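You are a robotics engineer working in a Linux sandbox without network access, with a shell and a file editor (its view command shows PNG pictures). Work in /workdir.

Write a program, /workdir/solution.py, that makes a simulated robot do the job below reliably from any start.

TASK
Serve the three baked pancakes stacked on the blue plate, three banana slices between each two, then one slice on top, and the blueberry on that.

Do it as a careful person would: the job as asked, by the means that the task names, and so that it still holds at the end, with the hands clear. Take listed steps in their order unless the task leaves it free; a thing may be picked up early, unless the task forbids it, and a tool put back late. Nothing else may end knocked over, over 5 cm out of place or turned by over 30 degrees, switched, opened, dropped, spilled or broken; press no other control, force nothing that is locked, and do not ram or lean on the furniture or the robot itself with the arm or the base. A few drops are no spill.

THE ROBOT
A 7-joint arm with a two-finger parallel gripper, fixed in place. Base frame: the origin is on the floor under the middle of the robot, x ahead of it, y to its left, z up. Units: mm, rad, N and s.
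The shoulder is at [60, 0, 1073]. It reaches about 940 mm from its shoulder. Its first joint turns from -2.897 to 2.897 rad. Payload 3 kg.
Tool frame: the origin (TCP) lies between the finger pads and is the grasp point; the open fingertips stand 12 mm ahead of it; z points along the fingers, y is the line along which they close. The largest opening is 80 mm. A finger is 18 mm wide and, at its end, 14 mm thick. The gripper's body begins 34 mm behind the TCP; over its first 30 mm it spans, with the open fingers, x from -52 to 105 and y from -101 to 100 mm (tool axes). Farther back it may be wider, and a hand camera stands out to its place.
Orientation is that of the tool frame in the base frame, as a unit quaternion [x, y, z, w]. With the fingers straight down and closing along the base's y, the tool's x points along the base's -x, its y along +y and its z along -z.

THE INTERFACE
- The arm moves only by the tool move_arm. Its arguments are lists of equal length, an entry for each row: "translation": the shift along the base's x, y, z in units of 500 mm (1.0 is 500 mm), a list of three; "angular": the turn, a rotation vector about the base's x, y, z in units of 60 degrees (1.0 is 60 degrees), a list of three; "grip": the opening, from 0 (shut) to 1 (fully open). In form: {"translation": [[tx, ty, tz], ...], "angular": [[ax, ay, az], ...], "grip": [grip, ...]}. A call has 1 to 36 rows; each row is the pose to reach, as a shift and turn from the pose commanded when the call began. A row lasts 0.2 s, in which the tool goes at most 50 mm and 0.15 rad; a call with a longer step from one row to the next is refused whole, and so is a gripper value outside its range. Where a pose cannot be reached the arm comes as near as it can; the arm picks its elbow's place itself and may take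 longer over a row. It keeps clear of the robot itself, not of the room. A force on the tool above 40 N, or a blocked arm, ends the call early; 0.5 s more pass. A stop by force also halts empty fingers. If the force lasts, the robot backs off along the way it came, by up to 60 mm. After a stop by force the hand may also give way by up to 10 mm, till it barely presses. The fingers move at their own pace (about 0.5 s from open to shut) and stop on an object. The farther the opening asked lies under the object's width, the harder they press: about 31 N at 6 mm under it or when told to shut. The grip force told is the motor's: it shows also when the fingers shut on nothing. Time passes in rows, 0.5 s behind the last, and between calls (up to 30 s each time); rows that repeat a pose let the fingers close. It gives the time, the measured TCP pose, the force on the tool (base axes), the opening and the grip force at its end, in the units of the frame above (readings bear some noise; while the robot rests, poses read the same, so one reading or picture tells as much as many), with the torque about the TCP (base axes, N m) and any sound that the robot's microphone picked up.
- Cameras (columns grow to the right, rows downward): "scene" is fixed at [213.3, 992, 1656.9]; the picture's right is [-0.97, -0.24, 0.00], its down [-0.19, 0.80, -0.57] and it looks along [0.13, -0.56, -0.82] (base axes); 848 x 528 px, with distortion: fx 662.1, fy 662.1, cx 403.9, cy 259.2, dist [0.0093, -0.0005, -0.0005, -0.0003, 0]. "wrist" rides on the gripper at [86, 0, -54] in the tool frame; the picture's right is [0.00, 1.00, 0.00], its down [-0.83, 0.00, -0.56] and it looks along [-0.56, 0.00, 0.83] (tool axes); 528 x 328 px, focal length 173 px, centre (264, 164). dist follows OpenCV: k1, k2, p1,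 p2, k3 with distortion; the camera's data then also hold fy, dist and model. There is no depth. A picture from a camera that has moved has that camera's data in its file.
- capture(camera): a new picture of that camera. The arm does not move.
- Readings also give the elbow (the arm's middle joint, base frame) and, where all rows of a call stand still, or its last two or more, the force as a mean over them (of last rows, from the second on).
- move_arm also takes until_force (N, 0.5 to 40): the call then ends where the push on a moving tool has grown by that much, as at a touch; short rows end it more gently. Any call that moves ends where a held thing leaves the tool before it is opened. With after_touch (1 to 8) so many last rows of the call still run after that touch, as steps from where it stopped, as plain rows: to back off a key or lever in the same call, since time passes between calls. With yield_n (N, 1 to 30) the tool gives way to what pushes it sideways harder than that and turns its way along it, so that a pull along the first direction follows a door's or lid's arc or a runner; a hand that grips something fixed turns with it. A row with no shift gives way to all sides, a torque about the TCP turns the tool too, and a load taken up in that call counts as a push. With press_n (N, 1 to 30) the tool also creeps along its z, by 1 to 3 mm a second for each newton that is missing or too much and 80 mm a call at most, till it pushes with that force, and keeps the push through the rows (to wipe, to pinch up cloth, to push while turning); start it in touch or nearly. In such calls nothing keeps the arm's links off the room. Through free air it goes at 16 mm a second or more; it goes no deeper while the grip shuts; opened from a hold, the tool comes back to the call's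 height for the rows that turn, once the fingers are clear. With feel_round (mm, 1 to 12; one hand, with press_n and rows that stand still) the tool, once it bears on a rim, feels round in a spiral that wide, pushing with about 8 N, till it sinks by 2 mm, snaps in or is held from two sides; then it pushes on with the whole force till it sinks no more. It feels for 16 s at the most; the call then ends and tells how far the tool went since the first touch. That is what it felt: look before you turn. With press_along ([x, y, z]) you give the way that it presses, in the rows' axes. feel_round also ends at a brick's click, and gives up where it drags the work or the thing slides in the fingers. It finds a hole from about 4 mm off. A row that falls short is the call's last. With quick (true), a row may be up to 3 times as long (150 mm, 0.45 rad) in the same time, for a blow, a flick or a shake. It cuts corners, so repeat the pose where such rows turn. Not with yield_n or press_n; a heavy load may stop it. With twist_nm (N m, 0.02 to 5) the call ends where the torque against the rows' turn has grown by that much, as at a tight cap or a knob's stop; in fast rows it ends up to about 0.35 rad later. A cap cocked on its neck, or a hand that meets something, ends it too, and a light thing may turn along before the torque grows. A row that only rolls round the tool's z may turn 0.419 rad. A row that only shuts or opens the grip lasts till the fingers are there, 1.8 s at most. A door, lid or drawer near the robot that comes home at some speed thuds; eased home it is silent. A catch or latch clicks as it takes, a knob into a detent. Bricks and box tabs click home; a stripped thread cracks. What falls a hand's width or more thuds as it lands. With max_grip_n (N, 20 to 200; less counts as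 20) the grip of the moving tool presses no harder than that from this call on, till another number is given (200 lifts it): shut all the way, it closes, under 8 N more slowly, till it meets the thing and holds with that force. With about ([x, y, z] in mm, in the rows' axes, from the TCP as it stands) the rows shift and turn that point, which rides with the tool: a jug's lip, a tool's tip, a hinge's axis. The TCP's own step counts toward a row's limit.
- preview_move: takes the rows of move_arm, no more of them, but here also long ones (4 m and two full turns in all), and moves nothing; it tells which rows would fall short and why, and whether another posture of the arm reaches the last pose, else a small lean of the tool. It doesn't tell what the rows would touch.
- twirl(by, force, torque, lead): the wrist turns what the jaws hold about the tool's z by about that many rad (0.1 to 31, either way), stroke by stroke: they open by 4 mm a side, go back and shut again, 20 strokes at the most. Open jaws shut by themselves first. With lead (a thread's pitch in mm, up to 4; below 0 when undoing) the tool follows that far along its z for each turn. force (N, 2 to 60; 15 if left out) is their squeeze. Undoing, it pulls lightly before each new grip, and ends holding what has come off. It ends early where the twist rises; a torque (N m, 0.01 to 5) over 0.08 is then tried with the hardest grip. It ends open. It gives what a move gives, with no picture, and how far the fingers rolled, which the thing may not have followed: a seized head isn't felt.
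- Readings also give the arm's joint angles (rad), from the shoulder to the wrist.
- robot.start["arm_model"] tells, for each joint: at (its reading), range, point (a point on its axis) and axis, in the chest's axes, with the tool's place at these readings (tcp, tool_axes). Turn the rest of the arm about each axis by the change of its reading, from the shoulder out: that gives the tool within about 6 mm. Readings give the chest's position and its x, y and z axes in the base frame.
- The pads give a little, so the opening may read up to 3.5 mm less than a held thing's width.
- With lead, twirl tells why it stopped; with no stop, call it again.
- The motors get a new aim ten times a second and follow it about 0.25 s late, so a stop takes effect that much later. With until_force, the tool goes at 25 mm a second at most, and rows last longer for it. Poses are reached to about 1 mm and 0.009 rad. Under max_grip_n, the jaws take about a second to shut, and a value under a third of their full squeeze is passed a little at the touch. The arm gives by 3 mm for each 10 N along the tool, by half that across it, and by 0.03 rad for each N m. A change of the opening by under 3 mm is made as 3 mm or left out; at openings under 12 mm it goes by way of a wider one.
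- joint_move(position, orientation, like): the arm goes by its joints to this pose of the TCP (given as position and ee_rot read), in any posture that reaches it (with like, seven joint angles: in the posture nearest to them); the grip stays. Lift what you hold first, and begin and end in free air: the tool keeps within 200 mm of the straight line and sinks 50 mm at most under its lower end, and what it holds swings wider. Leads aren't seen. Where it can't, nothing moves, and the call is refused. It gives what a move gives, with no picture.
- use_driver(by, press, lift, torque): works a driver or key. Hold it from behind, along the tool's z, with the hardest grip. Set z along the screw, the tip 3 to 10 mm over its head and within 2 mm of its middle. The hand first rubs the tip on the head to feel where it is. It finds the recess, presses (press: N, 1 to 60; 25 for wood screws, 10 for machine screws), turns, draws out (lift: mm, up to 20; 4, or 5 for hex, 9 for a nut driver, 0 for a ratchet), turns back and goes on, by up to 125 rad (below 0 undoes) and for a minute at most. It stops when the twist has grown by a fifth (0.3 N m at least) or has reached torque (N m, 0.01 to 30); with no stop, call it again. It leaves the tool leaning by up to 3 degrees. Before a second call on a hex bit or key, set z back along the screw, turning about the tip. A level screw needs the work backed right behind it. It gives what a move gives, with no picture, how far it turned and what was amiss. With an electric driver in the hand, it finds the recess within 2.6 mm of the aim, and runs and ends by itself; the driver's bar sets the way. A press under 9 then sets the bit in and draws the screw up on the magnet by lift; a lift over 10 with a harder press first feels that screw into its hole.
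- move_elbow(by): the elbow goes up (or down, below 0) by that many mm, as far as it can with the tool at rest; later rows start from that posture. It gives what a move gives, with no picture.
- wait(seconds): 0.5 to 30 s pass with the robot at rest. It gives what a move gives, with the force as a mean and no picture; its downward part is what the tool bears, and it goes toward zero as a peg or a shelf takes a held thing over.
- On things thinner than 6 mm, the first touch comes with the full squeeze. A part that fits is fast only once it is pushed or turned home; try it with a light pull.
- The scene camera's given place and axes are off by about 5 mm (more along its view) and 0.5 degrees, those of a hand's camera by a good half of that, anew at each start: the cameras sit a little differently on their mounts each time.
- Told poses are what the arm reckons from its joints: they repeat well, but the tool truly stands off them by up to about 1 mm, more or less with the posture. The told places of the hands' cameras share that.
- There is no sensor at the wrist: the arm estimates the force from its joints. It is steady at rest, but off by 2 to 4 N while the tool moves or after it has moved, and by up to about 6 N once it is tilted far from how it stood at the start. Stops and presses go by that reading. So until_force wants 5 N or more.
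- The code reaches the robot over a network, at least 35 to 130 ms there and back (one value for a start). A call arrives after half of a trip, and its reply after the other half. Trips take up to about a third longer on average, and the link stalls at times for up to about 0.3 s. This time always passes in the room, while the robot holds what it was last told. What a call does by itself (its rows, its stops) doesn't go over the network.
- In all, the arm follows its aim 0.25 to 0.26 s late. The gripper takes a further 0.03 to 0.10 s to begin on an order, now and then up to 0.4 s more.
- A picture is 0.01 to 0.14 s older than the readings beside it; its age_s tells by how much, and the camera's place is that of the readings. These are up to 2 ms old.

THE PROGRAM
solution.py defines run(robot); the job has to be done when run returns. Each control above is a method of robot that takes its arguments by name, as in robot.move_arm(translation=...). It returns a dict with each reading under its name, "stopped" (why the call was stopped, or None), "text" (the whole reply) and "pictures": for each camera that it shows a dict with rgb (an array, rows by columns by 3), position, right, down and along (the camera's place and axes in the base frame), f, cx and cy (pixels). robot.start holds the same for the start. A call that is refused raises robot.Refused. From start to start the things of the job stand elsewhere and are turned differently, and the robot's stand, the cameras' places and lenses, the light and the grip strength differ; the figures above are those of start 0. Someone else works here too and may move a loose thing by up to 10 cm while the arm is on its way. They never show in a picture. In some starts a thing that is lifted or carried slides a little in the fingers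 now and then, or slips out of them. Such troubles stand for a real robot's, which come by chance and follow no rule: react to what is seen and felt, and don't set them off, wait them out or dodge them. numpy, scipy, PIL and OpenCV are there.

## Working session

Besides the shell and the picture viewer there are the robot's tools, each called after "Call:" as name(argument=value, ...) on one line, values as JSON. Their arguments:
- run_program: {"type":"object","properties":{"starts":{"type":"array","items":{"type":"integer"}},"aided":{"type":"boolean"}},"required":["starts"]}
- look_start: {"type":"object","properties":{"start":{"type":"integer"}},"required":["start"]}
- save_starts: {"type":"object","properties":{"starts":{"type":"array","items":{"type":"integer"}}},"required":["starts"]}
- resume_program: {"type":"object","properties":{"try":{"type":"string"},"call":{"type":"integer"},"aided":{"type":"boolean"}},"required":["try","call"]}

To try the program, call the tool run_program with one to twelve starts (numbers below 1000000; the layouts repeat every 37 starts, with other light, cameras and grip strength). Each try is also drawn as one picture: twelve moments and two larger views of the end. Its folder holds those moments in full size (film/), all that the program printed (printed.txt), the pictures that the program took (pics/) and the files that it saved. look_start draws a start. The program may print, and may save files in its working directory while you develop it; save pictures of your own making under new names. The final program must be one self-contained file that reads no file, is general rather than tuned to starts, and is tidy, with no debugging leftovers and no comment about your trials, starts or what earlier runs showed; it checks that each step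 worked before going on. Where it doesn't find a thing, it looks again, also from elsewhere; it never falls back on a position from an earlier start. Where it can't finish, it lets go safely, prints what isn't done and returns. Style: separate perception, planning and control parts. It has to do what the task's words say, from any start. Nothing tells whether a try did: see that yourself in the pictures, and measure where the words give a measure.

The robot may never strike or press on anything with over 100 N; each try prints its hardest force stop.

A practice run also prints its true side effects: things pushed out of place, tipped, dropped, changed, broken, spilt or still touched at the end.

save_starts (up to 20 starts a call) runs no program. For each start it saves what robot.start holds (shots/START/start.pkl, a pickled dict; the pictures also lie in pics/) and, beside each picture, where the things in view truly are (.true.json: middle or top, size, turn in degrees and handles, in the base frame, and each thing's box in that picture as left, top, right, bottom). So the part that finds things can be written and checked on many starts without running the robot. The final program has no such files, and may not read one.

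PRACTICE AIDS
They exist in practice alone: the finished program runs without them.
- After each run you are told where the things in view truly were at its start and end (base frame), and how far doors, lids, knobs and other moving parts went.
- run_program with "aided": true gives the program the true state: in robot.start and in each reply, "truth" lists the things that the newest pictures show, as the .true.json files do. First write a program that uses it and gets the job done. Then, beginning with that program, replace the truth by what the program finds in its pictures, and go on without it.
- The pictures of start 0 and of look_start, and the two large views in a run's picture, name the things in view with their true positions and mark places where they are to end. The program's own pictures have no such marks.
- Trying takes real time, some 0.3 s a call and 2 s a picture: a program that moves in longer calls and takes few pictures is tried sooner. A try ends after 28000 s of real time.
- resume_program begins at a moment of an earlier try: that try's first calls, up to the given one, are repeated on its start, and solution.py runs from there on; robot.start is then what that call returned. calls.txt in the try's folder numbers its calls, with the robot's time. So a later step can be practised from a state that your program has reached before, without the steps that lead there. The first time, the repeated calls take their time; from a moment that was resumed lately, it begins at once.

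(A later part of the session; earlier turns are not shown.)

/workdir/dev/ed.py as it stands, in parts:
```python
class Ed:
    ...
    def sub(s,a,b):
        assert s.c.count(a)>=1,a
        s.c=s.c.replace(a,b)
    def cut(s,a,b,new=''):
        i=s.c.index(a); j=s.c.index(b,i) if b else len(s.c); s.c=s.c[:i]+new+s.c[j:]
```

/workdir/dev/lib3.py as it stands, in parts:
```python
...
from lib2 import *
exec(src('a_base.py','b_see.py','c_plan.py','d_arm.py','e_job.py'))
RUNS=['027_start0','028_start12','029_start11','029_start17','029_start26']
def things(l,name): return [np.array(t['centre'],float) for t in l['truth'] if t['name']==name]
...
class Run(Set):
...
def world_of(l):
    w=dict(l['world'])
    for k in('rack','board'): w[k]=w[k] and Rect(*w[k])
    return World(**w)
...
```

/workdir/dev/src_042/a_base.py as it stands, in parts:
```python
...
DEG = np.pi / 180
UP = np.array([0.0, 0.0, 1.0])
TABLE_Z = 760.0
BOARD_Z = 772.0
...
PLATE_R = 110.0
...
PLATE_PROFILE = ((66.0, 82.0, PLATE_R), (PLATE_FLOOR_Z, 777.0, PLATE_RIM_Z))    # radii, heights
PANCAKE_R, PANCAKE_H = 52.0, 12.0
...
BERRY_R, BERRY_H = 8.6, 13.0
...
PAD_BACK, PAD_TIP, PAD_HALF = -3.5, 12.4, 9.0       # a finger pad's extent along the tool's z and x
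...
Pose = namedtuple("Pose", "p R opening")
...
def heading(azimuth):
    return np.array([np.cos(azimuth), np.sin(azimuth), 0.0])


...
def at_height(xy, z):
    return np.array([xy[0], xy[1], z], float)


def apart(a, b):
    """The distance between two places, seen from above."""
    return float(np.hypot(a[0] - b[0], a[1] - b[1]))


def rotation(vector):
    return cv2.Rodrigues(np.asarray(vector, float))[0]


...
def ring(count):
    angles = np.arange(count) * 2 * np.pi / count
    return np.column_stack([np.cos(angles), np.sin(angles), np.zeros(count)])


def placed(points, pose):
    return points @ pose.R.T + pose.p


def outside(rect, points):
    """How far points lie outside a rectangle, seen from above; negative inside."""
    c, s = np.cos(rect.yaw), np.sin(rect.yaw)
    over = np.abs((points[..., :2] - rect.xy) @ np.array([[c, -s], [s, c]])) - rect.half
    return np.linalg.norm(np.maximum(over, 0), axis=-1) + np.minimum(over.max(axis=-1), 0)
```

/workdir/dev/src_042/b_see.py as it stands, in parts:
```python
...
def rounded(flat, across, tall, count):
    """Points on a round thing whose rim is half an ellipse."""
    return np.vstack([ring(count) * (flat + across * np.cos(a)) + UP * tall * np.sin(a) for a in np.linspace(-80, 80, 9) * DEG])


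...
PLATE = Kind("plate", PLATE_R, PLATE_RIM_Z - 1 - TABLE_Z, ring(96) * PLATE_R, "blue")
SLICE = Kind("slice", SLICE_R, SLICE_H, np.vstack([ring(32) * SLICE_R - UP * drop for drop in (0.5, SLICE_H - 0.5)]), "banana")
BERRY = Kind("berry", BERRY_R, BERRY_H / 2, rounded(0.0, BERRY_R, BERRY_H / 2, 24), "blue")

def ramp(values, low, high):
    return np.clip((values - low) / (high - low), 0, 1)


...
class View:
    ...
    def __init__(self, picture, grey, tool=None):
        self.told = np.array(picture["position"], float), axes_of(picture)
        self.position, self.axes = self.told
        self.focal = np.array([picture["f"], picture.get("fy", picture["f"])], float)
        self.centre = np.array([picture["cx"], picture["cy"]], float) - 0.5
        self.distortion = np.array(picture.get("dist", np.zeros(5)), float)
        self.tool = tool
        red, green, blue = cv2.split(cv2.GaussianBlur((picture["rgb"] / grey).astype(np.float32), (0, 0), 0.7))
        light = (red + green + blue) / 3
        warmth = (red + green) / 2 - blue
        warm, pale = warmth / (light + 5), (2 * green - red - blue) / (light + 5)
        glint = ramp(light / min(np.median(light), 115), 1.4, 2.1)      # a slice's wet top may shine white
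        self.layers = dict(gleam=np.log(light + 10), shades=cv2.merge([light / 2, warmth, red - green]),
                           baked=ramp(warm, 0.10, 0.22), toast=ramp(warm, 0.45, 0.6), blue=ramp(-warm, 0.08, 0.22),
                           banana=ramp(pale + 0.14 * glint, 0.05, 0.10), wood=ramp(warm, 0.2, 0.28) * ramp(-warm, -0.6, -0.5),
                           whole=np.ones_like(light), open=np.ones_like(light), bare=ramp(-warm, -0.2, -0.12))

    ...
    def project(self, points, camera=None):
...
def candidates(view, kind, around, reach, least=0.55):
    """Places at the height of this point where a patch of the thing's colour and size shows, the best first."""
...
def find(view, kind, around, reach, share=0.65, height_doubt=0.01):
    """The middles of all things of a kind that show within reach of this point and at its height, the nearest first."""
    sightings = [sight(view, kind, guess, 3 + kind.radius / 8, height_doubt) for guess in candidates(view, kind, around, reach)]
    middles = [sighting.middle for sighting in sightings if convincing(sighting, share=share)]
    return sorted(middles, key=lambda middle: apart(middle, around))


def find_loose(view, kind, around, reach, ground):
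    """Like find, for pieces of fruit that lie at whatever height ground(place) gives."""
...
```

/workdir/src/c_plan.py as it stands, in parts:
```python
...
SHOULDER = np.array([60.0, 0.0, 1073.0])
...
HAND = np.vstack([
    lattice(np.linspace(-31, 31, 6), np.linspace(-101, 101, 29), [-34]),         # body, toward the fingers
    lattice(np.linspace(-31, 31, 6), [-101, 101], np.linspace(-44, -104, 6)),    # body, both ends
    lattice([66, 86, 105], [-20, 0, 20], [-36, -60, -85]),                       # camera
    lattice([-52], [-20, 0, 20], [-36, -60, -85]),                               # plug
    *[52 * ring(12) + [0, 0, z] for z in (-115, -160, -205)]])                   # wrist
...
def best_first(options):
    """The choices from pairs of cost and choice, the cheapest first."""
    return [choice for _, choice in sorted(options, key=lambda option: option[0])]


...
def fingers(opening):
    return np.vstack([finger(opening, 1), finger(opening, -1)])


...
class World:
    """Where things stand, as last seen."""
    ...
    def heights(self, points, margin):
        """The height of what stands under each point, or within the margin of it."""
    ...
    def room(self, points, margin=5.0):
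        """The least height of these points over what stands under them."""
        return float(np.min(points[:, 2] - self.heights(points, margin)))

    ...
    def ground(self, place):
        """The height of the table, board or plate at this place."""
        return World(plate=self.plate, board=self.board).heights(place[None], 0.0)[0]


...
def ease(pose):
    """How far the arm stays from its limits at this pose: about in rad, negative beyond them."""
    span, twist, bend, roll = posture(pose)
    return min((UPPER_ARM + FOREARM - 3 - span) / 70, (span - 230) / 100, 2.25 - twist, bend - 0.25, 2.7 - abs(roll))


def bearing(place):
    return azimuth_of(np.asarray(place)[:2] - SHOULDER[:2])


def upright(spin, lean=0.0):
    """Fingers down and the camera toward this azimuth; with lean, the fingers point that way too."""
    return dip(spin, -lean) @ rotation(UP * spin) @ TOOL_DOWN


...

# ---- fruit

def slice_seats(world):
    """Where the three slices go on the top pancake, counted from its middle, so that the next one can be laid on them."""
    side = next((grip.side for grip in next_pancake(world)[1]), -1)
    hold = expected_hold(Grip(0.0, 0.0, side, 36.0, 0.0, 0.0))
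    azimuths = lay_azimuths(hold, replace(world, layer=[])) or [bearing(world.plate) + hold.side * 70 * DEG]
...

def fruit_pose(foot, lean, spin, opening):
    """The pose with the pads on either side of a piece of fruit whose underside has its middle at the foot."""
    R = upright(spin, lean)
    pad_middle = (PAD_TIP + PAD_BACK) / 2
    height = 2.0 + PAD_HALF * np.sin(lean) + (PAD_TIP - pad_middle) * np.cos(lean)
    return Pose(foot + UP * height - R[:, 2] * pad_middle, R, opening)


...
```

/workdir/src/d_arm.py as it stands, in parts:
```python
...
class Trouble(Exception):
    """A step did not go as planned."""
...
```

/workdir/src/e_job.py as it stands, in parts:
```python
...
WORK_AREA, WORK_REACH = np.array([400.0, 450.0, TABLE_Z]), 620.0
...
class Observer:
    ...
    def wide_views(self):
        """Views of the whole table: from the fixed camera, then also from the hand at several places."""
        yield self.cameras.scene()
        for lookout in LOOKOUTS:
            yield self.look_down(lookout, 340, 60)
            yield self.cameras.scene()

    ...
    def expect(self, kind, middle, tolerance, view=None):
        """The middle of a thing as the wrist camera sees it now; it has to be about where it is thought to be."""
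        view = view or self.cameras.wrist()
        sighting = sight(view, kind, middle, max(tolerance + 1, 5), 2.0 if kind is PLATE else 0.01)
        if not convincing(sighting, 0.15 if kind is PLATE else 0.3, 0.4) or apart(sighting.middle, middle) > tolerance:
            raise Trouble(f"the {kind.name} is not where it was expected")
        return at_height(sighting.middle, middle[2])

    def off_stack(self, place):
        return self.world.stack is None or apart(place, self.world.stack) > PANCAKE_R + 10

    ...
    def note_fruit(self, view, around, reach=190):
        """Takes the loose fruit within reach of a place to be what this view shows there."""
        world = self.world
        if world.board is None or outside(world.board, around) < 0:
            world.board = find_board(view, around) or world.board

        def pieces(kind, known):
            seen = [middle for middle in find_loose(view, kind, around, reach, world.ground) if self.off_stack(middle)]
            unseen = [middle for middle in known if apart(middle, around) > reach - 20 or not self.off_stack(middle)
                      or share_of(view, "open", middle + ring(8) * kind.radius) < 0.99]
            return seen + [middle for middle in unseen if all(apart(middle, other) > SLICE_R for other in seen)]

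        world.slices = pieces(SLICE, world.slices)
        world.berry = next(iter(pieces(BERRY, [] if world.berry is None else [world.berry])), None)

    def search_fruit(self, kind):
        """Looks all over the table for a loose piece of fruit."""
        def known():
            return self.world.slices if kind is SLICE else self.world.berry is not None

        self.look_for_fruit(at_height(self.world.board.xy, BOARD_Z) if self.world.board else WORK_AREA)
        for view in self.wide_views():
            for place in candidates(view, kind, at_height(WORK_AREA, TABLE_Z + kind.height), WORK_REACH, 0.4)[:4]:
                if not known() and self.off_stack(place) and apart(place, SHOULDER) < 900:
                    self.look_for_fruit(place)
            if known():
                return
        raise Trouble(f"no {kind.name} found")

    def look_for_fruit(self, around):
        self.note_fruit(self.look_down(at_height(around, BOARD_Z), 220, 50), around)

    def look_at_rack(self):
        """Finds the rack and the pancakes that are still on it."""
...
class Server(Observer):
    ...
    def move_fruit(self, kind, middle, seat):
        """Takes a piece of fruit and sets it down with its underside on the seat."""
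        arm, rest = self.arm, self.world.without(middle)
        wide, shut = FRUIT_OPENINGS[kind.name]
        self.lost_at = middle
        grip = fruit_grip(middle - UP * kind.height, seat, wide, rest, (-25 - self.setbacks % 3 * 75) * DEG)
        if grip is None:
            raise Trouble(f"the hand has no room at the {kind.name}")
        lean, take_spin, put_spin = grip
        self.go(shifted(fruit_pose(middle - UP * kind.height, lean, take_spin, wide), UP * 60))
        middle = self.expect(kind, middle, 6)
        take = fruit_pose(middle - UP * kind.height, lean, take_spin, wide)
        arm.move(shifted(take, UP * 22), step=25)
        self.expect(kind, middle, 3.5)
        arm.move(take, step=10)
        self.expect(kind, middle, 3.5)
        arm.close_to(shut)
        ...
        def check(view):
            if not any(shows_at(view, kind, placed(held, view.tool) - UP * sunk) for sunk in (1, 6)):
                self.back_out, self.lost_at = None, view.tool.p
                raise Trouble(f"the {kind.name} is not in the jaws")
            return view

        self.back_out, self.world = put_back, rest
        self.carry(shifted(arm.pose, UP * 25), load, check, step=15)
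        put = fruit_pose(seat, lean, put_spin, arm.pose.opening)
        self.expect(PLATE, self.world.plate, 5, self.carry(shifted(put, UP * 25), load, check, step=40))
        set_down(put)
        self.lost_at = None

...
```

```bash
cd /workdir/dev; python - <<'EOF'
from ed import Ed
with Ed('b_see.py') as e:
    e.sub('''rounded(0.0, BERRY_R, BERRY_H / 2, 24), "blue")''','''rounded(0.0, BERRY_R, BERRY_H / 2, 24), "slate")''')
    e.sub('''                           whole=np.ones_like(light), open''','''                           slate=ramp(-warm, 0.08, 0.22) * ramp(warm, -0.54, -0.46),
                           whole=np.ones_like(light), open''')
    e.sub('''    return sorted(middles, key=lambda middle: apart(middle, around))''','''    return sorted((middle for middle in middles if apart(middle, around) < reach), key=lambda middle: apart(middle, around))''')
with Ed('c_plan.py') as e:
    e.sub('''        """The height of the table, board or plate at this place."""
        return World(plate=self.plate, board=self.board).heights(place[None], 0.0)[0]''','''        """The height at which a piece of fruit rests on the table, board or plate at this place."""
        if self.plate is not None and apart(place, self.plate) < PLATE_R:
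            return np.mean(np.interp(apart(place, self.plate) + np.array([-12, 12]), *PLATE_PROFILE))
        return BOARD_Z if self.board is not None and outside(self.board, place) < 0 else TABLE_Z''')
    e.cut("def fruit_pose(","",'''def fruit_pose(foot, hand, spin, opening):
    """The pose with the pads on either side of a piece of fruit whose underside has its middle at the foot."""
    R = upright(spin, hand.lean)
    pad_middle = (PAD_TIP + PAD_BACK) / 2
    height = 2.0 + hand.higher + PAD_HALF * np.sin(hand.lean) + (PAD_TIP - pad_middle) * np.cos(hand.lean)
    return Pose(foot + UP * height - heading(spin) * hand.short - R[:, 2] * pad_middle, R, opening)


def fruit_grip(foot, seat, opening, world, liked):
    """How the hand stands to a piece of fruit, and its spins for taking it and setting it down; None if it has no room.

    Where there is a choice, the camera stands at the liked turn from straight outward.
    """
    def best_spin(place, hand):
        options = [(np.inf, None)]
        for turn in np.arange(-235, 6, 15) * DEG:
            pose = fruit_pose(place, hand, bearing(place) + turn, opening)
            if world.room(placed(fingers(opening), pose), 2.0) > -1 and world.room(placed(HAND, pose)) > 4 and ease(pose) > 0.02:
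                options.append((0.02 * abs(turn - liked) + 0.1 * hand.lean - min(ease(pose), 0.3), bearing(place) + turn))
        return min(options, key=lambda option: option[0])

    for short, higher in product((0.0, 6.0), (0.0, 4.0)):
        options = []
        for hand in (Stance(lean, short, higher) for lean in np.arange(0, 45, 4) * DEG):
            (take_cost, take), (put_cost, put) = best_spin(foot, hand), best_spin(seat, hand)
            if take is not None and put is not None:
                options.append((take_cost + put_cost, (hand, take, put)))
        if options:
            return best_first(options)[0]
    return None
''')
    e.sub('''# ---- fruit

''','''# ---- fruit

Stance = namedtuple("Stance", "lean short higher")      # in a tight place the pads stop short of the middle, or higher


''')
    e.sub("hand.lean","stance.lean"); e.sub("hand.higher","stance.higher"); e.sub("hand.short","stance.short")
    e.sub("(foot, hand","(foot, stance"); e.sub("(place, hand","(place, stance"); e.sub("(seat, hand","(seat, stance"); e.sub("for hand in (St","for stance in (St"); e.sub("(hand, take, put)","(stance, take, put)")
with Ed('e_job.py') as e:
    e.sub("lean, take_spin","stance, take_spin"); e.sub("lean, put_spin","stance, put_spin")
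    e.sub("0.15 if kind is PLATE else 0.3","0.06 if kind is PLATE else 0.3")
    e.sub('''    def off_stack(self, place):
        return self.world.stack is None or apart(place, self.world.stack) > PANCAKE_R + 10''','''    def off_stack(self, place):
        return self.world.stack is None or apart(place, self.world.stack) > PANCAKE_R''')
    e.sub('''        world.berry = next(iter(pieces(BERRY, [] if world.berry is None else [world.berry])), None)
''','''        known = [] if world.berry is None else [world.berry]
        world.berry = min(pieces(BERRY, known), key=lambda middle: apart(middle, (known + [around])[0]), default=None)
''')
    e.cut("    def search_fruit(self, kind):","    def look_for_fruit(",'''    def search_fruit(self, kind):
        """Looks for a loose piece of fruit: on the board, round the stack, and wherever else one seems to lie."""
        world = self.world

        def places():
            yield at_height(world.board.xy, BOARD_Z)
            yield from world.plate + PLATE_R * ring(3) @ rotation(UP * bearing(world.plate)).T * -1
            for view in self.wide_views():
                yield from candidates(view, kind, at_height(WORK_AREA, TABLE_Z + kind.height), WORK_REACH, 0.4)[:4]

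        for place in places():
            if self.off_stack(place) and apart(place, SHOULDER) < 900:
                self.look_for_fruit(place)
            if world.slices if kind is SLICE else world.berry is not None:
                return
        raise Trouble(f"no {kind.name} found")

''')
    e.sub("world.plate + PLATE_R * ring(3) @ rotation(UP * bearing(world.plate)).T * -1","(world.plate + PLATE_R * heading(bearing(world.plate) + turn * DEG) for turn in (180, 60, -60))")
EOF
cat > t17.py <<'EOF'
from lib3 import *
bad=0;n=0;miss=0;k=0
for r in sorted(glob.glob('/workdir/runs/042*')+glob.glob('/workdir/runs/035*')):
    S=Run(r)
    for l,d in S.D:
        if l['cam']!='wrist' or not l['tag'].startswith('look_down') or not l['err'].any(): continue
        v=S.view(l,d); w=world_of(l); B=things(l,'blueberry'); plate='look_at_plate' in l['tag']
        if not plate and 'survey' not in l['tag']: continue
        F=find_loose(v,BERRY,w.plate if plate else at_height(w.board.xy,772),190,w.ground); n+=1
        for f in F:
            if not B or apart(f,B[0])>3: print(r[-7:],l['t'],'false',f,B,apart(f,w.plate))
        if not plate and not F: print(r[-7:],'missed')
        if plate and B and B[0][2]>850: k+=1; print('top',[round(apart(f,B[0]),1) for f in find(v,BERRY,at_height(w.stack,853.5),52)],end=' ')
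print(n)
EOF
timeout 550 python t17.py
```

```text
top [0.4] top [1.3] start45 355.3 false [481.4 565.8 772.5] [array([480., 569., 854.])] 6.493942725665355
top [1.5] top [1.0] start47 89.5 false [275.2 674.  777.4] [array([652., 506., 778.])] 68.22718531760961
start47 114.0 false [302.4 656.8 776.6] [array([652., 506., 778.])] 64.56042341255814
start47 133.6 false [302.4 656.8 776.9] [array([652., 506., 778.])] 64.81254001340929
top [1.0] start49 23.3 false [597.7 479.9 785.5] [array([707., 388., 778.])] 104.4674965442756
start49 135.3 false [491.1 492.2 776.7] [array([707., 388., 778.])] 59.4539686083033
start49 135.3 false [461.2 506.3 777.5] [array([707., 388., 778.])] 67.67020542549325
start49 156.2 false [491.6 492.  777.1] [array([707., 388., 778.])] 59.200576240766814
top [0.8] top [1.2] start51 366.1 false [386.  618.2 772.5] [array([382., 615., 854.])] 12.68898914629989
top [1.0] start52 113.1 false [211.  545.7 776.8] [array([456., 415., 778.])] 67.50460372011729
start52 131.9 false [211.4 546.3 777.1] [array([456., 415., 778.])] 67.59767873084002
start52 150.8 false [211.8 546.3 777.5] [array([456., 415., 778.])] 67.61914600263485
top [0.3] start55 140.3 false [385.9 545.6 777.6] [array([681., 389., 778.])] 68.84396863893436
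start55 366.3 false [438.  595.3 772.5] [array([435., 592., 854.])] 7.652536299230862
top [0.9] _start1 111.0 false [460.7 451.3 776.8] [array([707., 352., 778.])] 66.98632389228123
top [0.8] start19 102.3 false [271.1 554.6 777.1] [array([542., 503., 778.])] 66.92488362714943
start19 127.6 false [271.2 554.4 777.4] [array([542., 503., 778.])] 67.6630312178802
top [0.9] start21 97.1 false [377.2 425.  777.2] [array([588., 269., 778.])] 67.81296516832052
start21 117.6 false [377.4 425.2 777.2] [array([588., 269., 778.])] 67.45354263790944
top [0.7] start22 101.1 false [415.8 490.9 777.1] [array([610., 358., 778.])] 67.17350336746722
start22 125.9 false [415.9 491.3 776.9] [array([610., 358., 778.])] 67.42911263023667
top [0.7] start23 101.5 false [456.8 349.1 776.9] [array([743., 179., 778.])] 67.01504808283983
top [0.7] start24 28.0 false [367.2 648.4 776.7] [array([632., 456., 778.])] 65.98132383370299
start24 83.5 false [367.6 646.9 777. ] [array([632., 456., 778.])] 67.45119242351568
start24 146.3 false [367.1 647.1 777. ] [array([632., 456., 778.])] 67.50228620178338
top [0.8] start25 98.4 false [462.9 478.3 776.5] [array([691., 404., 778.])] 63.82669307503915
start25 323.3 false [485.9 541.6 772.5] [array([482., 543., 854.])] 3.7221418654077048
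top [0.8] top [1.1] 234
```

```bash
cd /workdir/dev; cat > t17.py <<'EOF'
from lib3 import *
np.set_printoptions(precision=2)
def light(S,v,P):
    im=cv2.GaussianBlur((v.rgb/S.grey['wrist']).astype(np.float32),(0,0),.7).mean(2); px=np.round(v.project(P)).astype(int); return im[px[:,1].clip(0,327),px[:,0].clip(0,527)],np.median(im)
A=[];H=[]
for r in sorted(glob.glob('/workdir/runs/042*')+glob.glob('/workdir/runs/035*')):
    S=Run(r); row=[]
    for l,d in S.D[-7:]+[x for x in S.D if 'survey' in x[0]['tag']][-1:]:
        v=S.view(l,d); b=things(l,'blueberry')
        if b: L,m=light(S,v,b[0]+ring(8)*4); row.append((np.median(L),np.median(L)/m))
    A.append(np.max(row,0))
    for l,d in [x for x in S.D if 'look_at_plate' in x[0]['tag']][2:7]:
        v=S.view(l,d); w=world_of(l)
        for f in find_loose(v,BERRY,w.plate,110,w.ground): L,m=light(S,v,f+ring(8)*4); H.append((np.median(L),np.median(L)/m))
print(np.array(A).T); print(np.array(H).T)
EOF
timeout 550 python t17.py
```

```text
[[163.47 138.42 131.33 170.23  87.63  98.79 101.35 169.73  96.94 168.96  98.27 118.96 132.    82.9   88.4   77.   172.78  91.36]
 [  1.58   1.33   1.17   1.36   0.8    1.04   1.12   1.34   0.88   1.39   0.92   1.11   1.17   0.88   0.81   0.81   1.45   0.85]]
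[[103.16 116.57 134.27  56.03  78.1   57.07 104.82 105.38  93.98 120.64  94.88  93.4   93.82 106.36 111.07  88.38  93.18 100.02  97.46 102.4  125.24]
 [  0.95   1.27   1.26   0.65   0.9    0.63   1.02   1.02   0.85   0.98   1.03   0.9    0.89   1.01   1.     0.97   0.99   0.99   1.     1.06   1.11]]
```

```bash
cd /workdir && wc -l src/*.py && cat src/a_base.py src/b_see.py
```

```text
  110 src/a_base.py
  354 src/b_see.py
  491 src/c_plan.py
  137 src/d_arm.py
  500 src/e_job.py
 1592 total
"""Stacks three pancakes on the blue plate, with banana slices between and a slice and a berry on top.

The parts: sizes and geometry, perception, planning, control, and the job that ties them together.
Lengths are in mm and angles in rad; places are in the robot's base frame unless said otherwise.
"""
from collections import namedtuple
from dataclasses import dataclass, field, replace
from itertools import product

import cv2
import numpy as np
from scipy.optimize import least_squares
from scipy.spatial.transform import Rotation

# ======================================================================================
# Sizes and geometry
# ======================================================================================

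DEG = np.pi / 180
UP = np.array([0.0, 0.0, 1.0])

TABLE_Z = 760.0
BOARD_Z = 772.0
RACK_Z = 815.0
RACK_HALF = np.array([88.0, 97.0])
WIRES, WIRE_GAP, WIRE_Z = 13, 170 / 12, 813.5
CROSS_BAR_Y, CROSS_BAR_Z = 94, 809.5
PLATE_R = 110.0
PLATE_FLOOR_Z, PLATE_RIM_Z = 766.0, 780.0
PLATE_PROFILE = ((66.0, 82.0, PLATE_R), (PLATE_FLOOR_Z, 777.0, PLATE_RIM_Z))    # radii, heights
PANCAKE_R, PANCAKE_H = 52.0, 12.0
RIM_R = PANCAKE_H / 2                   # a pancake's rim is half round
FLAT_R = PANCAKE_R - RIM_R
SLICE_R, SLICE_H = 15.8, 15.0
BERRY_R, BERRY_H = 8.6, 13.0

OPEN = 80.0
PAD_BACK, PAD_TIP, PAD_HALF = -3.5, 12.4, 9.0       # a finger pad's extent along the tool's z and x
PAD_LENGTH, FINGER_THICK = PAD_TIP - PAD_BACK, 14.0

Pose = namedtuple("Pose", "p R opening")
Rect = namedtuple("Rect", "xy yaw half")
Hold = namedtuple("Hold", "middle normal side opening")     # a held pancake, in the tool frame


def unit(v):
    return np.asarray(v, float) / np.linalg.norm(v)


def cross(a, b):
    return np.array([a[1] * b[2] - a[2] * b[1], a[2] * b[0] - a[0] * b[2], a[0] * b[1] - a[1] * b[0]])


def heading(azimuth):
    return np.array([np.cos(azimuth), np.sin(azimuth), 0.0])


def azimuth_of(v):
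    return np.arctan2(v[1], v[0])


def wrap(angle):
    return (angle + np.pi) % (2 * np.pi) - np.pi


def at_height(xy, z):
    return np.array([xy[0], xy[1], z], float)


def apart(a, b):
    """The distance between two places, seen from above."""
    return float(np.hypot(a[0] - b[0], a[1] - b[1]))


def rotation(vector):
    return cv2.Rodrigues(np.asarray(vector, float))[0]


def turn_between(first, second):
    return Rotation.from_matrix(second @ first.T).as_rotvec()


def dip(azimuth, angle):
    """The rotation that tips the level direction at this azimuth downward."""
    return rotation(heading(azimuth + np.pi / 2) * angle)


def shifted(pose, by):
    return pose._replace(p=pose.p + by)


def lattice(xs, ys, zs):
    return np.stack(np.meshgrid(xs, ys, zs), axis=-1).reshape(-1, 3).astype(float)


def ring(count):
    angles = np.arange(count) * 2 * np.pi / count
    return np.column_stack([np.cos(angles), np.sin(angles), np.zeros(count)])


def placed(points, pose):
    return points @ pose.R.T + pose.p


def outside(rect, points):
    """How far points lie outside a rectangle, seen from above; negative inside."""
    c, s = np.cos(rect.yaw), np.sin(rect.yaw)
    over = np.abs((points[..., :2] - rect.xy) @ np.array([[c, -s], [s, c]])) - rect.half
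    return np.linalg.norm(np.maximum(over, 0), axis=-1) + np.minimum(over.max(axis=-1), 0)


# ======================================================================================
# Perception
# ======================================================================================

# A kind of thing: its middle lies so high over its underside, and its shape is points on its surface about that middle.
# It shows in the layer of its colour, and is looked for where its window layer is set.
Kind = namedtuple("Kind", "name radius height shape colour window", defaults=["open"])
Sighting = namedtuple("Sighting", "middle seen matched")    # the shares of its outline in view and found


def rounded(flat, across, tall, count):
    """Points on a round thing whose rim is half an ellipse."""
    return np.vstack([ring(count) * (flat + across * np.cos(a)) + UP * tall * np.sin(a) for a in np.linspace(-80, 80, 9) * DEG])


PANCAKE = Kind("pancake", PANCAKE_R, RIM_R, rounded(FLAT_R, RIM_R, RIM_R, 48), "baked")
# A held pancake stands before the fingers and shows edge on, which blunts its ends.
HELD_PANCAKE = PANCAKE._replace(window="whole", shape=rounded(FLAT_R - 1.3, RIM_R, RIM_R, 48))
PLATE = Kind("plate", PLATE_R, PLATE_RIM_Z - 1 - TABLE_Z, ring(96) * PLATE_R, "blue")
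SLICE = Kind("slice", SLICE_R, SLICE_H, np.vstack([ring(32) * SLICE_R - UP * drop for drop in (0.5, SLICE_H - 0.5)]), "banana")
BERRY = Kind("berry", BERRY_R, BERRY_H / 2, rounded(0.0, BERRY_R, BERRY_H / 2, 24), "slate")


def ramp(values, low, high):
    return np.clip((values - low) / (high - low), 0, 1)


def softened(misses):
    """Misses as they count in a fit: large ones have little say."""
    return np.sign(misses) * np.sqrt(np.log1p(misses ** 2))


def grey_of(picture):
    """The colour that grey things have in this camera; most of the room is grey."""
    pixels = picture["rgb"].reshape(-1, 3) + 1.0
    return np.median(pixels / pixels.mean(axis=1, keepdims=True), axis=0)


def axes_of(picture):
    return Rotation.from_matrix(np.column_stack([picture["right"], picture["down"], picture["along"]])).as_matrix()


class View:
    """A picture, split into colour layers, with the geometry of its camera."""

    def __init__(self, picture, grey, tool=None):
        self.told = np.array(picture["position"], float), axes_of(picture)
        self.position, self.axes = self.told
        self.focal = np.array([picture["f"], picture.get("fy", picture["f"])], float)
        self.centre = np.array([picture["cx"], picture["cy"]], float) - 0.5
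        self.distortion = np.array(picture.get("dist", np.zeros(5)), float)
        self.tool = tool
        red, green, blue = cv2.split(cv2.GaussianBlur((picture["rgb"] / grey).astype(np.float32), (0, 0), 0.7))
        light = (red + green + blue) / 3
        warmth = (red + green) / 2 - blue
        warm, pale = warmth / (light + 5), (2 * green - red - blue) / (light + 5)
        glint = ramp(light / min(np.median(light), 115), 1.4, 2.1)      # a slice's wet top may shine white
        self.layers = dict(gleam=np.log(light + 10), shades=cv2.merge([light / 2, warmth, red - green]),
                           baked=ramp(warm, 0.10, 0.22), toast=ramp(warm, 0.45, 0.6), blue=ramp(-warm, 0.08, 0.22),
                           banana=ramp(pale + 0.14 * glint, 0.05, 0.10), wood=ramp(warm, 0.2, 0.28) * ramp(-warm, -0.6, -0.5),
                           slate=ramp(-warm, 0.08, 0.22) * ramp(warm, -0.54, -0.46),
                           whole=np.ones_like(light), open=np.ones_like(light), bare=ramp(-warm, -0.2, -0.12))

    def mounted(self, error):
        """Allows for how the camera sits on its mount (a shift and a turn), and blanks out the hand."""
        self.position, self.axes = self.remounted(error)
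        for part in hand_parts(self.tool.opening):
            corners = cv2.convexHull(np.round(self.project(placed(part, self.tool))).astype(np.int32))
            for mask in ("open", "bare"):
                cv2.fillConvexPoly(self.layers[mask], corners, 0)
        return self

    def remounted(self, error):
        position, axes = self.told
        return position + axes @ error[:3], axes @ rotation(error[3:])

    def project(self, points, camera=None):
        position, axes = camera or (self.position, self.axes)
        local = (points - position) @ axes
        flat = np.clip(local[..., :2] / np.maximum(local[..., 2:], 1e-3), -4, 4)
        k1, k2, p1, p2, k3 = self.distortion
        x, y = flat[..., 0], flat[..., 1]
        r2 = np.minimum(x * x + y * y, 2.0)
        radial = 1 + r2 * (k1 + r2 * (k2 + r2 * k3))
        bent = np.stack([x * radial + 2 * p1 * x * y + p2 * (r2 + 2 * x * x),
                         y * radial + 2 * p2 * x * y + p1 * (r2 + 2 * y * y)], axis=-1)
        return bent * self.focal + self.centre

    def sample(self, layer, pixels):
        """A layer's values at a two-dimensional array of pixels; zero outside the picture."""
        return cv2.remap(self.layers[layer], pixels.astype(np.float32), None, cv2.INTER_LINEAR)

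    def pixel_size(self, place):
        """How many millimetres a pixel covers at this place."""
        return max((place - self.position) @ self.axes[:, 2], 1.0) / self.focal[0]

    def from_above(self, around, reach, cell, *layers):
        """Places on a level grid round a point, and these layers as they show there."""
        steps = np.arange(-int(reach / cell), int(reach / cell) + 1) * cell
        places = around + np.stack(np.meshgrid(steps, steps, [0.0]), axis=-1)[:, :, 0]
        pixels = self.project(places)
        return places, *[self.sample(layer, pixels) for layer in layers]


def hand_parts(opening):
    """Convex parts of the hand that the wrist camera sees, in the tool frame."""
    pad = lattice([-10.5, 10.5], [0, 16], [PAD_TIP + 1, PAD_BACK - 2]) + [0, opening / 2, 0]
    link = np.vstack([lattice([-11, 11], [6, 18], [PAD_BACK]), lattice([-14, 14], [8, 30], [-22, -36])]) + [0, opening / 2, 0]
    return [pad, link, pad * [1, -1, 1], link * [1, -1, 1], lattice([-30, 28], [-110, 110], [-34, -40])]


# ---- finding round things roughly

def ring_kernel(inner, outer, cell):
    steps = np.arange(-int(outer / cell), int(outer / cell) + 1) * cell
    radius = np.hypot(steps, steps[:, None])
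    kernel = ((radius >= inner) & (radius <= outer)).astype(np.float32)
    return kernel / kernel.sum()


def ring_mean(layer, visible, inner, outer, cell):
    """A layer's mean in a ring round each cell; what can't be seen draws it toward one half."""
    kernel = ring_kernel(inner, outer, cell)
    share = cv2.filter2D(visible, -1, kernel, borderType=cv2.BORDER_CONSTANT)
    doubt = np.maximum(0.6 - share, 0)
    return (cv2.filter2D(layer * visible, -1, kernel, borderType=cv2.BORDER_CONSTANT) + doubt / 2) / (share + doubt)


def candidates(view, kind, around, reach, least=0.55):
    """Places at the height of this point where a patch of the thing's colour and size shows, the best first."""
    size, cell = kind.radius, max(kind.radius / 14, 1.0)
    places, visible, colour, toast = view.from_above(around, reach + 1.6 * size, cell, "open", kind.colour, "toast")
    inner = 0.6 * size if kind is PLATE else 0.0
    rim = (1.1 * size, 1.3 * size) if size > 30 else (1.3 * size, 1.7 * size)
    score = ring_mean(colour, visible, inner, 0.9 * size, cell) - ring_mean(colour, visible, *rim, cell)
    if kind is PANCAKE:
        score *= ramp(ring_mean(toast, visible, 0, 0.75 * size, cell), 0.1, 0.3)
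    score[np.linalg.norm(places - around, axis=-1) > reach] = 0
    found = []
    while score.max() > least:
        best = places.reshape(-1, 3)[score.argmax()]
        found.append(best)
        score[np.linalg.norm(places - best, axis=-1) < 1.5 * size] = 0
    return found


# ---- fitting outlines

def outline(view, points):
    """Evenly spaced points on the outline that a convex shape shows, and the outward directions in the picture."""
    pixels = view.project(points)
    hull = cv2.convexHull(pixels.astype(np.float32), returnPoints=False).ravel()
    hull = np.r_[hull, hull[0]]
    sides = np.diff(pixels[hull], axis=0)
    marks = np.r_[0, np.cumsum(np.linalg.norm(sides, axis=1))]
    along = np.linspace(0, marks[-1], int(np.clip(marks[-1] / 2.5, 24, 160)), endpoint=False)
    k = np.searchsorted(marks, along, side="right") - 1
    t = ((along - marks[k]) / (marks[k + 1] - marks[k]))[:, None]
    outward = np.column_stack([sides[k, 1], -sides[k, 0]]) / (marks[k + 1] - marks[k])[:, None]
    return points[hull[k]] * (1 - t) + points[hull[k + 1]] * t, outward


def edges(view, kind, points, outward, span):
    """For each outline point: the nearby pixel where the thing ends, whether one shows, and whether it is in view."""
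    steps = np.arange(-2 * round(span) - 6, 2 * round(span) + 7) / 2
    start = view.project(points)
    pixels = start[:, None] + outward[:, None] * steps[:, None]
    shades, colour, visible = (view.sample(layer, pixels) for layer in ("shades", kind.colour, kind.window))
    fall = np.linalg.norm(shades[:, 3:-7] - shades[:, 7:-3], axis=-1)
    score = fall * (colour[:, :-10] - colour[:, 10:]) * (np.minimum(visible[:, 1:-9], visible[:, 9:-1]) > 0.99)
    rows, best = np.arange(len(points)), 1 + score[:, 1:-1].argmax(axis=1)
    before, peak, after = fall[rows, best - 1], fall[rows, best], fall[rows, best + 1]
    offset = steps[best + 5] + np.clip((after - before) / np.maximum(4 * (2 * peak - before - after), 1e-3), -0.25, 0.25)
    in_view = visible[:, len(steps) // 2 - 4:len(steps) // 2 + 5].min(axis=1) > 0.99
    return start + outward * offset[:, None], score[rows, best] > 2, in_view


def fit_outline(view, kind, place, doubts, span):
    """The values for which place(values, points) best matches the picture, with the shares of outline seen and found.

    The values start at zero; each has its doubt. The last one, added here, lets the outline swell a little.
    """
    values, doubts = np.zeros(len(doubts) + 1), np.r_[doubts, 0.5]
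    size = view.pixel_size(place(values[:-1], np.zeros(3)))
    slack = 0.6 + 1.0 / size
    for reach in (max(span / size, 3), max(span / size / 2, 3), slack + 1.5):
        points, outward = outline(view, place(values[:-1], kind.shape))
        origin = place(values[:-1], np.zeros(3))
        local = (points - origin) @ (place(values[:-1], np.eye(3)) - origin).T
        pixels, found, in_view = edges(view, kind, points, outward, reach)

        def misses(values):
            return np.sum((view.project(place(values[:-1], local)) - pixels) * outward, axis=1) + values[-1]

        def costs(values):
            return np.r_[softened(misses(values)[found] / slack), values / doubts]

        values = least_squares(costs, values, x_scale=doubts, max_nfev=15).x
    matched = found & (np.abs(misses(values)) < slack + 0.5)
    return values[:-1], in_view.mean(), matched.mean()


def sight(view, kind, guess, span=8.0, height_doubt=0.01):
    """The best match for an upright thing near the guessed middle."""
    shift, seen, matched = fit_outline(view, kind, lambda shift, points: guess + shift + points, [span, span, height_doubt], span)
    return Sighting(guess + shift, seen, matched)


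def convincing(sighting, least=0.35, share=0.65):
    """Whether at least so much of the whole outline was found, and this share of the part in view."""
    return sighting.matched >= max(least, share * sighting.seen)


def find(view, kind, around, reach, share=0.65, height_doubt=0.01):
    """The middles of all things of a kind that show within reach of this point and at its height, the nearest first."""
    sightings = [sight(view, kind, guess, 3 + kind.radius / 8, height_doubt) for guess in candidates(view, kind, around, reach)]
    middles = [sighting.middle for sighting in sightings if convincing(sighting, share=share)]
    return sorted((middle for middle in middles if apart(middle, around) < reach), key=lambda middle: apart(middle, around))


def find_loose(view, kind, around, reach, ground):
    """Like find, for pieces of fruit that lie at whatever height ground(place) gives."""
    found = []
    for guess in candidates(view, kind, at_height(around, BOARD_Z + kind.height), reach):
        for _ in range(2):
            guess = view.position + (guess - view.position) * (
                (view.position[2] - ground(guess) - kind.height) / (view.position[2] - guess[2]))
        sighting = sight(view, kind, guess, 5.0)
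        if convincing(sighting):
            found.append(sighting.middle)
    return found


def fit_hold(view, hold):
    """How well a held pancake's outline matches the picture, and the hold near this one for which it does best."""
    across = unit(cross(hold.normal, [0, 0, 1.0]))
    frame = np.column_stack([across, cross(hold.normal, across), hold.normal])

    def tilted(values):
        return frame @ rotation([values[3], values[4], 0.0])

    def place(values, points):
        return placed(points @ tilted(values).T + hold.middle + values[:3], view.tool)

    values, _, matched = fit_outline(view, HELD_PANCAKE, place, [0.8, 3.0, 4.0, 4 * DEG, 4 * DEG], 6.0)
    filled = share_of(view, "banana", place(values, ring(48) * 0.7 * PANCAKE_R)) > 0.75
    return matched * filled, hold._replace(middle=hold.middle + values[:3], normal=tilted(values)[:, 2])


def see_hold(view, hold):
    """How a pancake hangs in the jaws, given how it was thought to before it slid or drooped; None if none shows."""
    guesses = [hold._replace(middle=hold.middle + [0, 0, slid], normal=rotation([droop, 0.0, 0.0]) @ hold.normal)
               for slid, droop in product((0, 5, 10, -5), (0, 6 * DEG, -6 * DEG))]
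    matched, seen = max((fit_hold(view, guess) for guess in guesses), key=lambda option: option[0])
    return seen if matched > 0.4 else None


def share_of(view, colour, points):
    """How much of this colour shows at these points."""
    return float(np.mean(view.sample(colour, view.project(points[None]))))


def shows_at(view, kind, middle):
    """Whether a piece of fruit shows by its colour with its middle about here."""
    return share_of(view, kind.colour, middle + ring(12) * 0.4 * kind.radius) > 0.5


# ---- the rack and the board

def rough_rack(view, around):
    """The middle and turn of the patch of evenly spaced bright wires near this point; None if there is none."""
    around, reach = at_height(around, WIRE_Z), 230
    places, bare, gleam = view.from_above(around, reach, 1.0, "bare", "gleam")
    bare = cv2.erode(np.float32(bare > 0.5), np.ones((7, 7)))
    ridges = (np.clip(gleam - cv2.GaussianBlur(gleam, (0, 0), 4), -0.15, 0.15) * bare)[::2, ::2].ravel()
    offsets = (places - around)[::2, ::2, :2].reshape(-1, 2)
    waves = {yaw: ridges @ np.exp(2j * np.pi * offsets @ heading(yaw)[:2] / WIRE_GAP) for yaw in np.arange(0, 180) * DEG}
    yaw = max(waves, key=lambda yaw: abs(waves[yaw]))
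    xs = (np.arange(-16, 17) + np.angle(waves[yaw]) / (2 * np.pi)) * WIRE_GAP
    ys = np.arange(-reach, reach + 1.0)

    def along_wires(layer, beside):
        grid = np.stack(np.meshgrid(xs + beside, ys), axis=-1) @ rotation(UP * yaw)[:2, :2].T + reach
        return cv2.blur(cv2.remap(layer, np.float32(grid), None, cv2.INTER_LINEAR), (1, 3))

    shine = along_wires(gleam, 0) - np.maximum(along_wires(gleam, -5), along_wires(gleam, 5))
    evidence = (ramp(shine, 0.02, 0.12) - 0.3) * along_wires(bare, 0)
    scores = cv2.boxFilter(evidence, -1, (WIRES, 2 * CROSS_BAR_Y - 7), normalize=False, borderType=cv2.BORDER_CONSTANT)
    row, column = np.unravel_index(scores.argmax(), scores.shape)
    if scores.max() < 100:
        return None
    return np.r_[(around + rotation(UP * yaw) @ [xs[column], ys[row], 0])[:2], yaw]


def find_rack(view, around):
    """The rack near this point, placed by its wires and its two cross bars; None if it doesn't show."""
    wire_xs = (np.arange(WIRES) - WIRES // 2) * WIRE_GAP
    wires = lattice(wire_xs, np.arange(-84, 85, 3), [WIRE_Z])
    bars = lattice(np.add.outer(wire_xs[:-1] + WIRE_GAP / 2, [-2, 0, 2]).ravel(), [-CROSS_BAR_Y, CROSS_BAR_Y], [CROSS_BAR_Z])

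    def shine(pose, points, across):
        local = points[:, None] + np.outer([-4, 0, 4], across)
        pixels = view.project(local @ rotation(UP * pose[2]).T + at_height(pose, 0))
        bare = view.sample("bare", pixels).min(axis=1)
        return bare @ np.tanh(view.sample("gleam", pixels) @ [-0.5, 1, -0.5] / 0.3)

    rough = rough_rack(view, around)
    if rough is None:
        return None
    sideways = [rough + np.r_[heading(rough[2])[:2] * x, turn] for x in np.arange(-2, 2.1, 0.5) for turn in np.arange(-2, 2.1, 0.2) * DEG]
    pose = max(sideways, key=lambda pose: shine(pose, wires, [1, 0, 0]))
    lengthways = [pose + heading(pose[2] + np.pi / 2) * y for y in np.arange(-12, 12.1, 0.5)]
    pose = max(lengthways, key=lambda pose: shine(pose, bars, [0, 1, 0]))
    return Rect(pose[:2], pose[2], RACK_HALF) if shine(pose, bars, [0, 1, 0]) > 2 else None


def find_board(view, around, reach=220):
    """The rectangle round the largest patch of wood near this point; None if there is none."""
    places, visible, wood, banana = view.from_above(at_height(around, BOARD_Z), reach, 2.0, "open", "wood", "banana")
    patch = cv2.morphologyEx((visible * wood * (1 - banana) > 0.5).astype(np.uint8), cv2.MORPH_OPEN, np.ones((5, 5)))
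    count, labels, stats, _ = cv2.connectedComponentsWithStats(patch)
    if count < 2 or stats[1:, cv2.CC_STAT_AREA].max() < 3000:
        return None
    points = places[labels == 1 + stats[1:, cv2.CC_STAT_AREA].argmax()][:, :2].astype(np.float32)
    centre, size, angle = cv2.minAreaRect(points)
    return Rect(np.array(centre), angle * DEG, np.array(size) / 2 + 1)


# ---- the wrist camera's mount

def mount_error(views, found, plate_view, plate):
    """How the wrist camera sits on its mount; None if the views don't agree.

    The slices found in several views have to fall together, and the plate, placed by its size, has to be on the table.
    """
    groups = [[middle for middles in found for middle in middles if apart(middle, first) < 25] for first in found[0]]
    groups = [group for group in groups if len(group) == len(views)]
    if len(groups) < 4:
        return None
    doubts = np.r_[3.0, 3.0, 5.0, [0.3 * DEG] * 3]
    pixels = np.array([view.project(middles) for view, middles in zip(views, np.swapaxes(groups, 0, 1))])
    means = np.mean(groups, axis=1)
    plate_in_view = (plate - plate_view.position) @ plate_view.axes

    def misses(values):
        middles = means + np.c_[values[6:].reshape(-1, 2), np.zeros(len(means))]
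        position, axes = plate_view.remounted(values[:6])
        return np.r_[np.ravel([view.project(middles, view.remounted(values[:6])) for view in views] - pixels),
                     2 * ((position + axes @ plate_in_view)[2] - TABLE_Z - PLATE.height)]

    scales = np.r_[doubts, np.ones(2 * len(means))]
    values = least_squares(lambda values: np.r_[misses(values) / 0.6, values[:6] / doubts], 0 * scales, x_scale=scales).x
    return values[:6] if np.std(misses(values)) < 1.2 and np.all(np.abs(values[:6]) < 5 * doubts) else None
```

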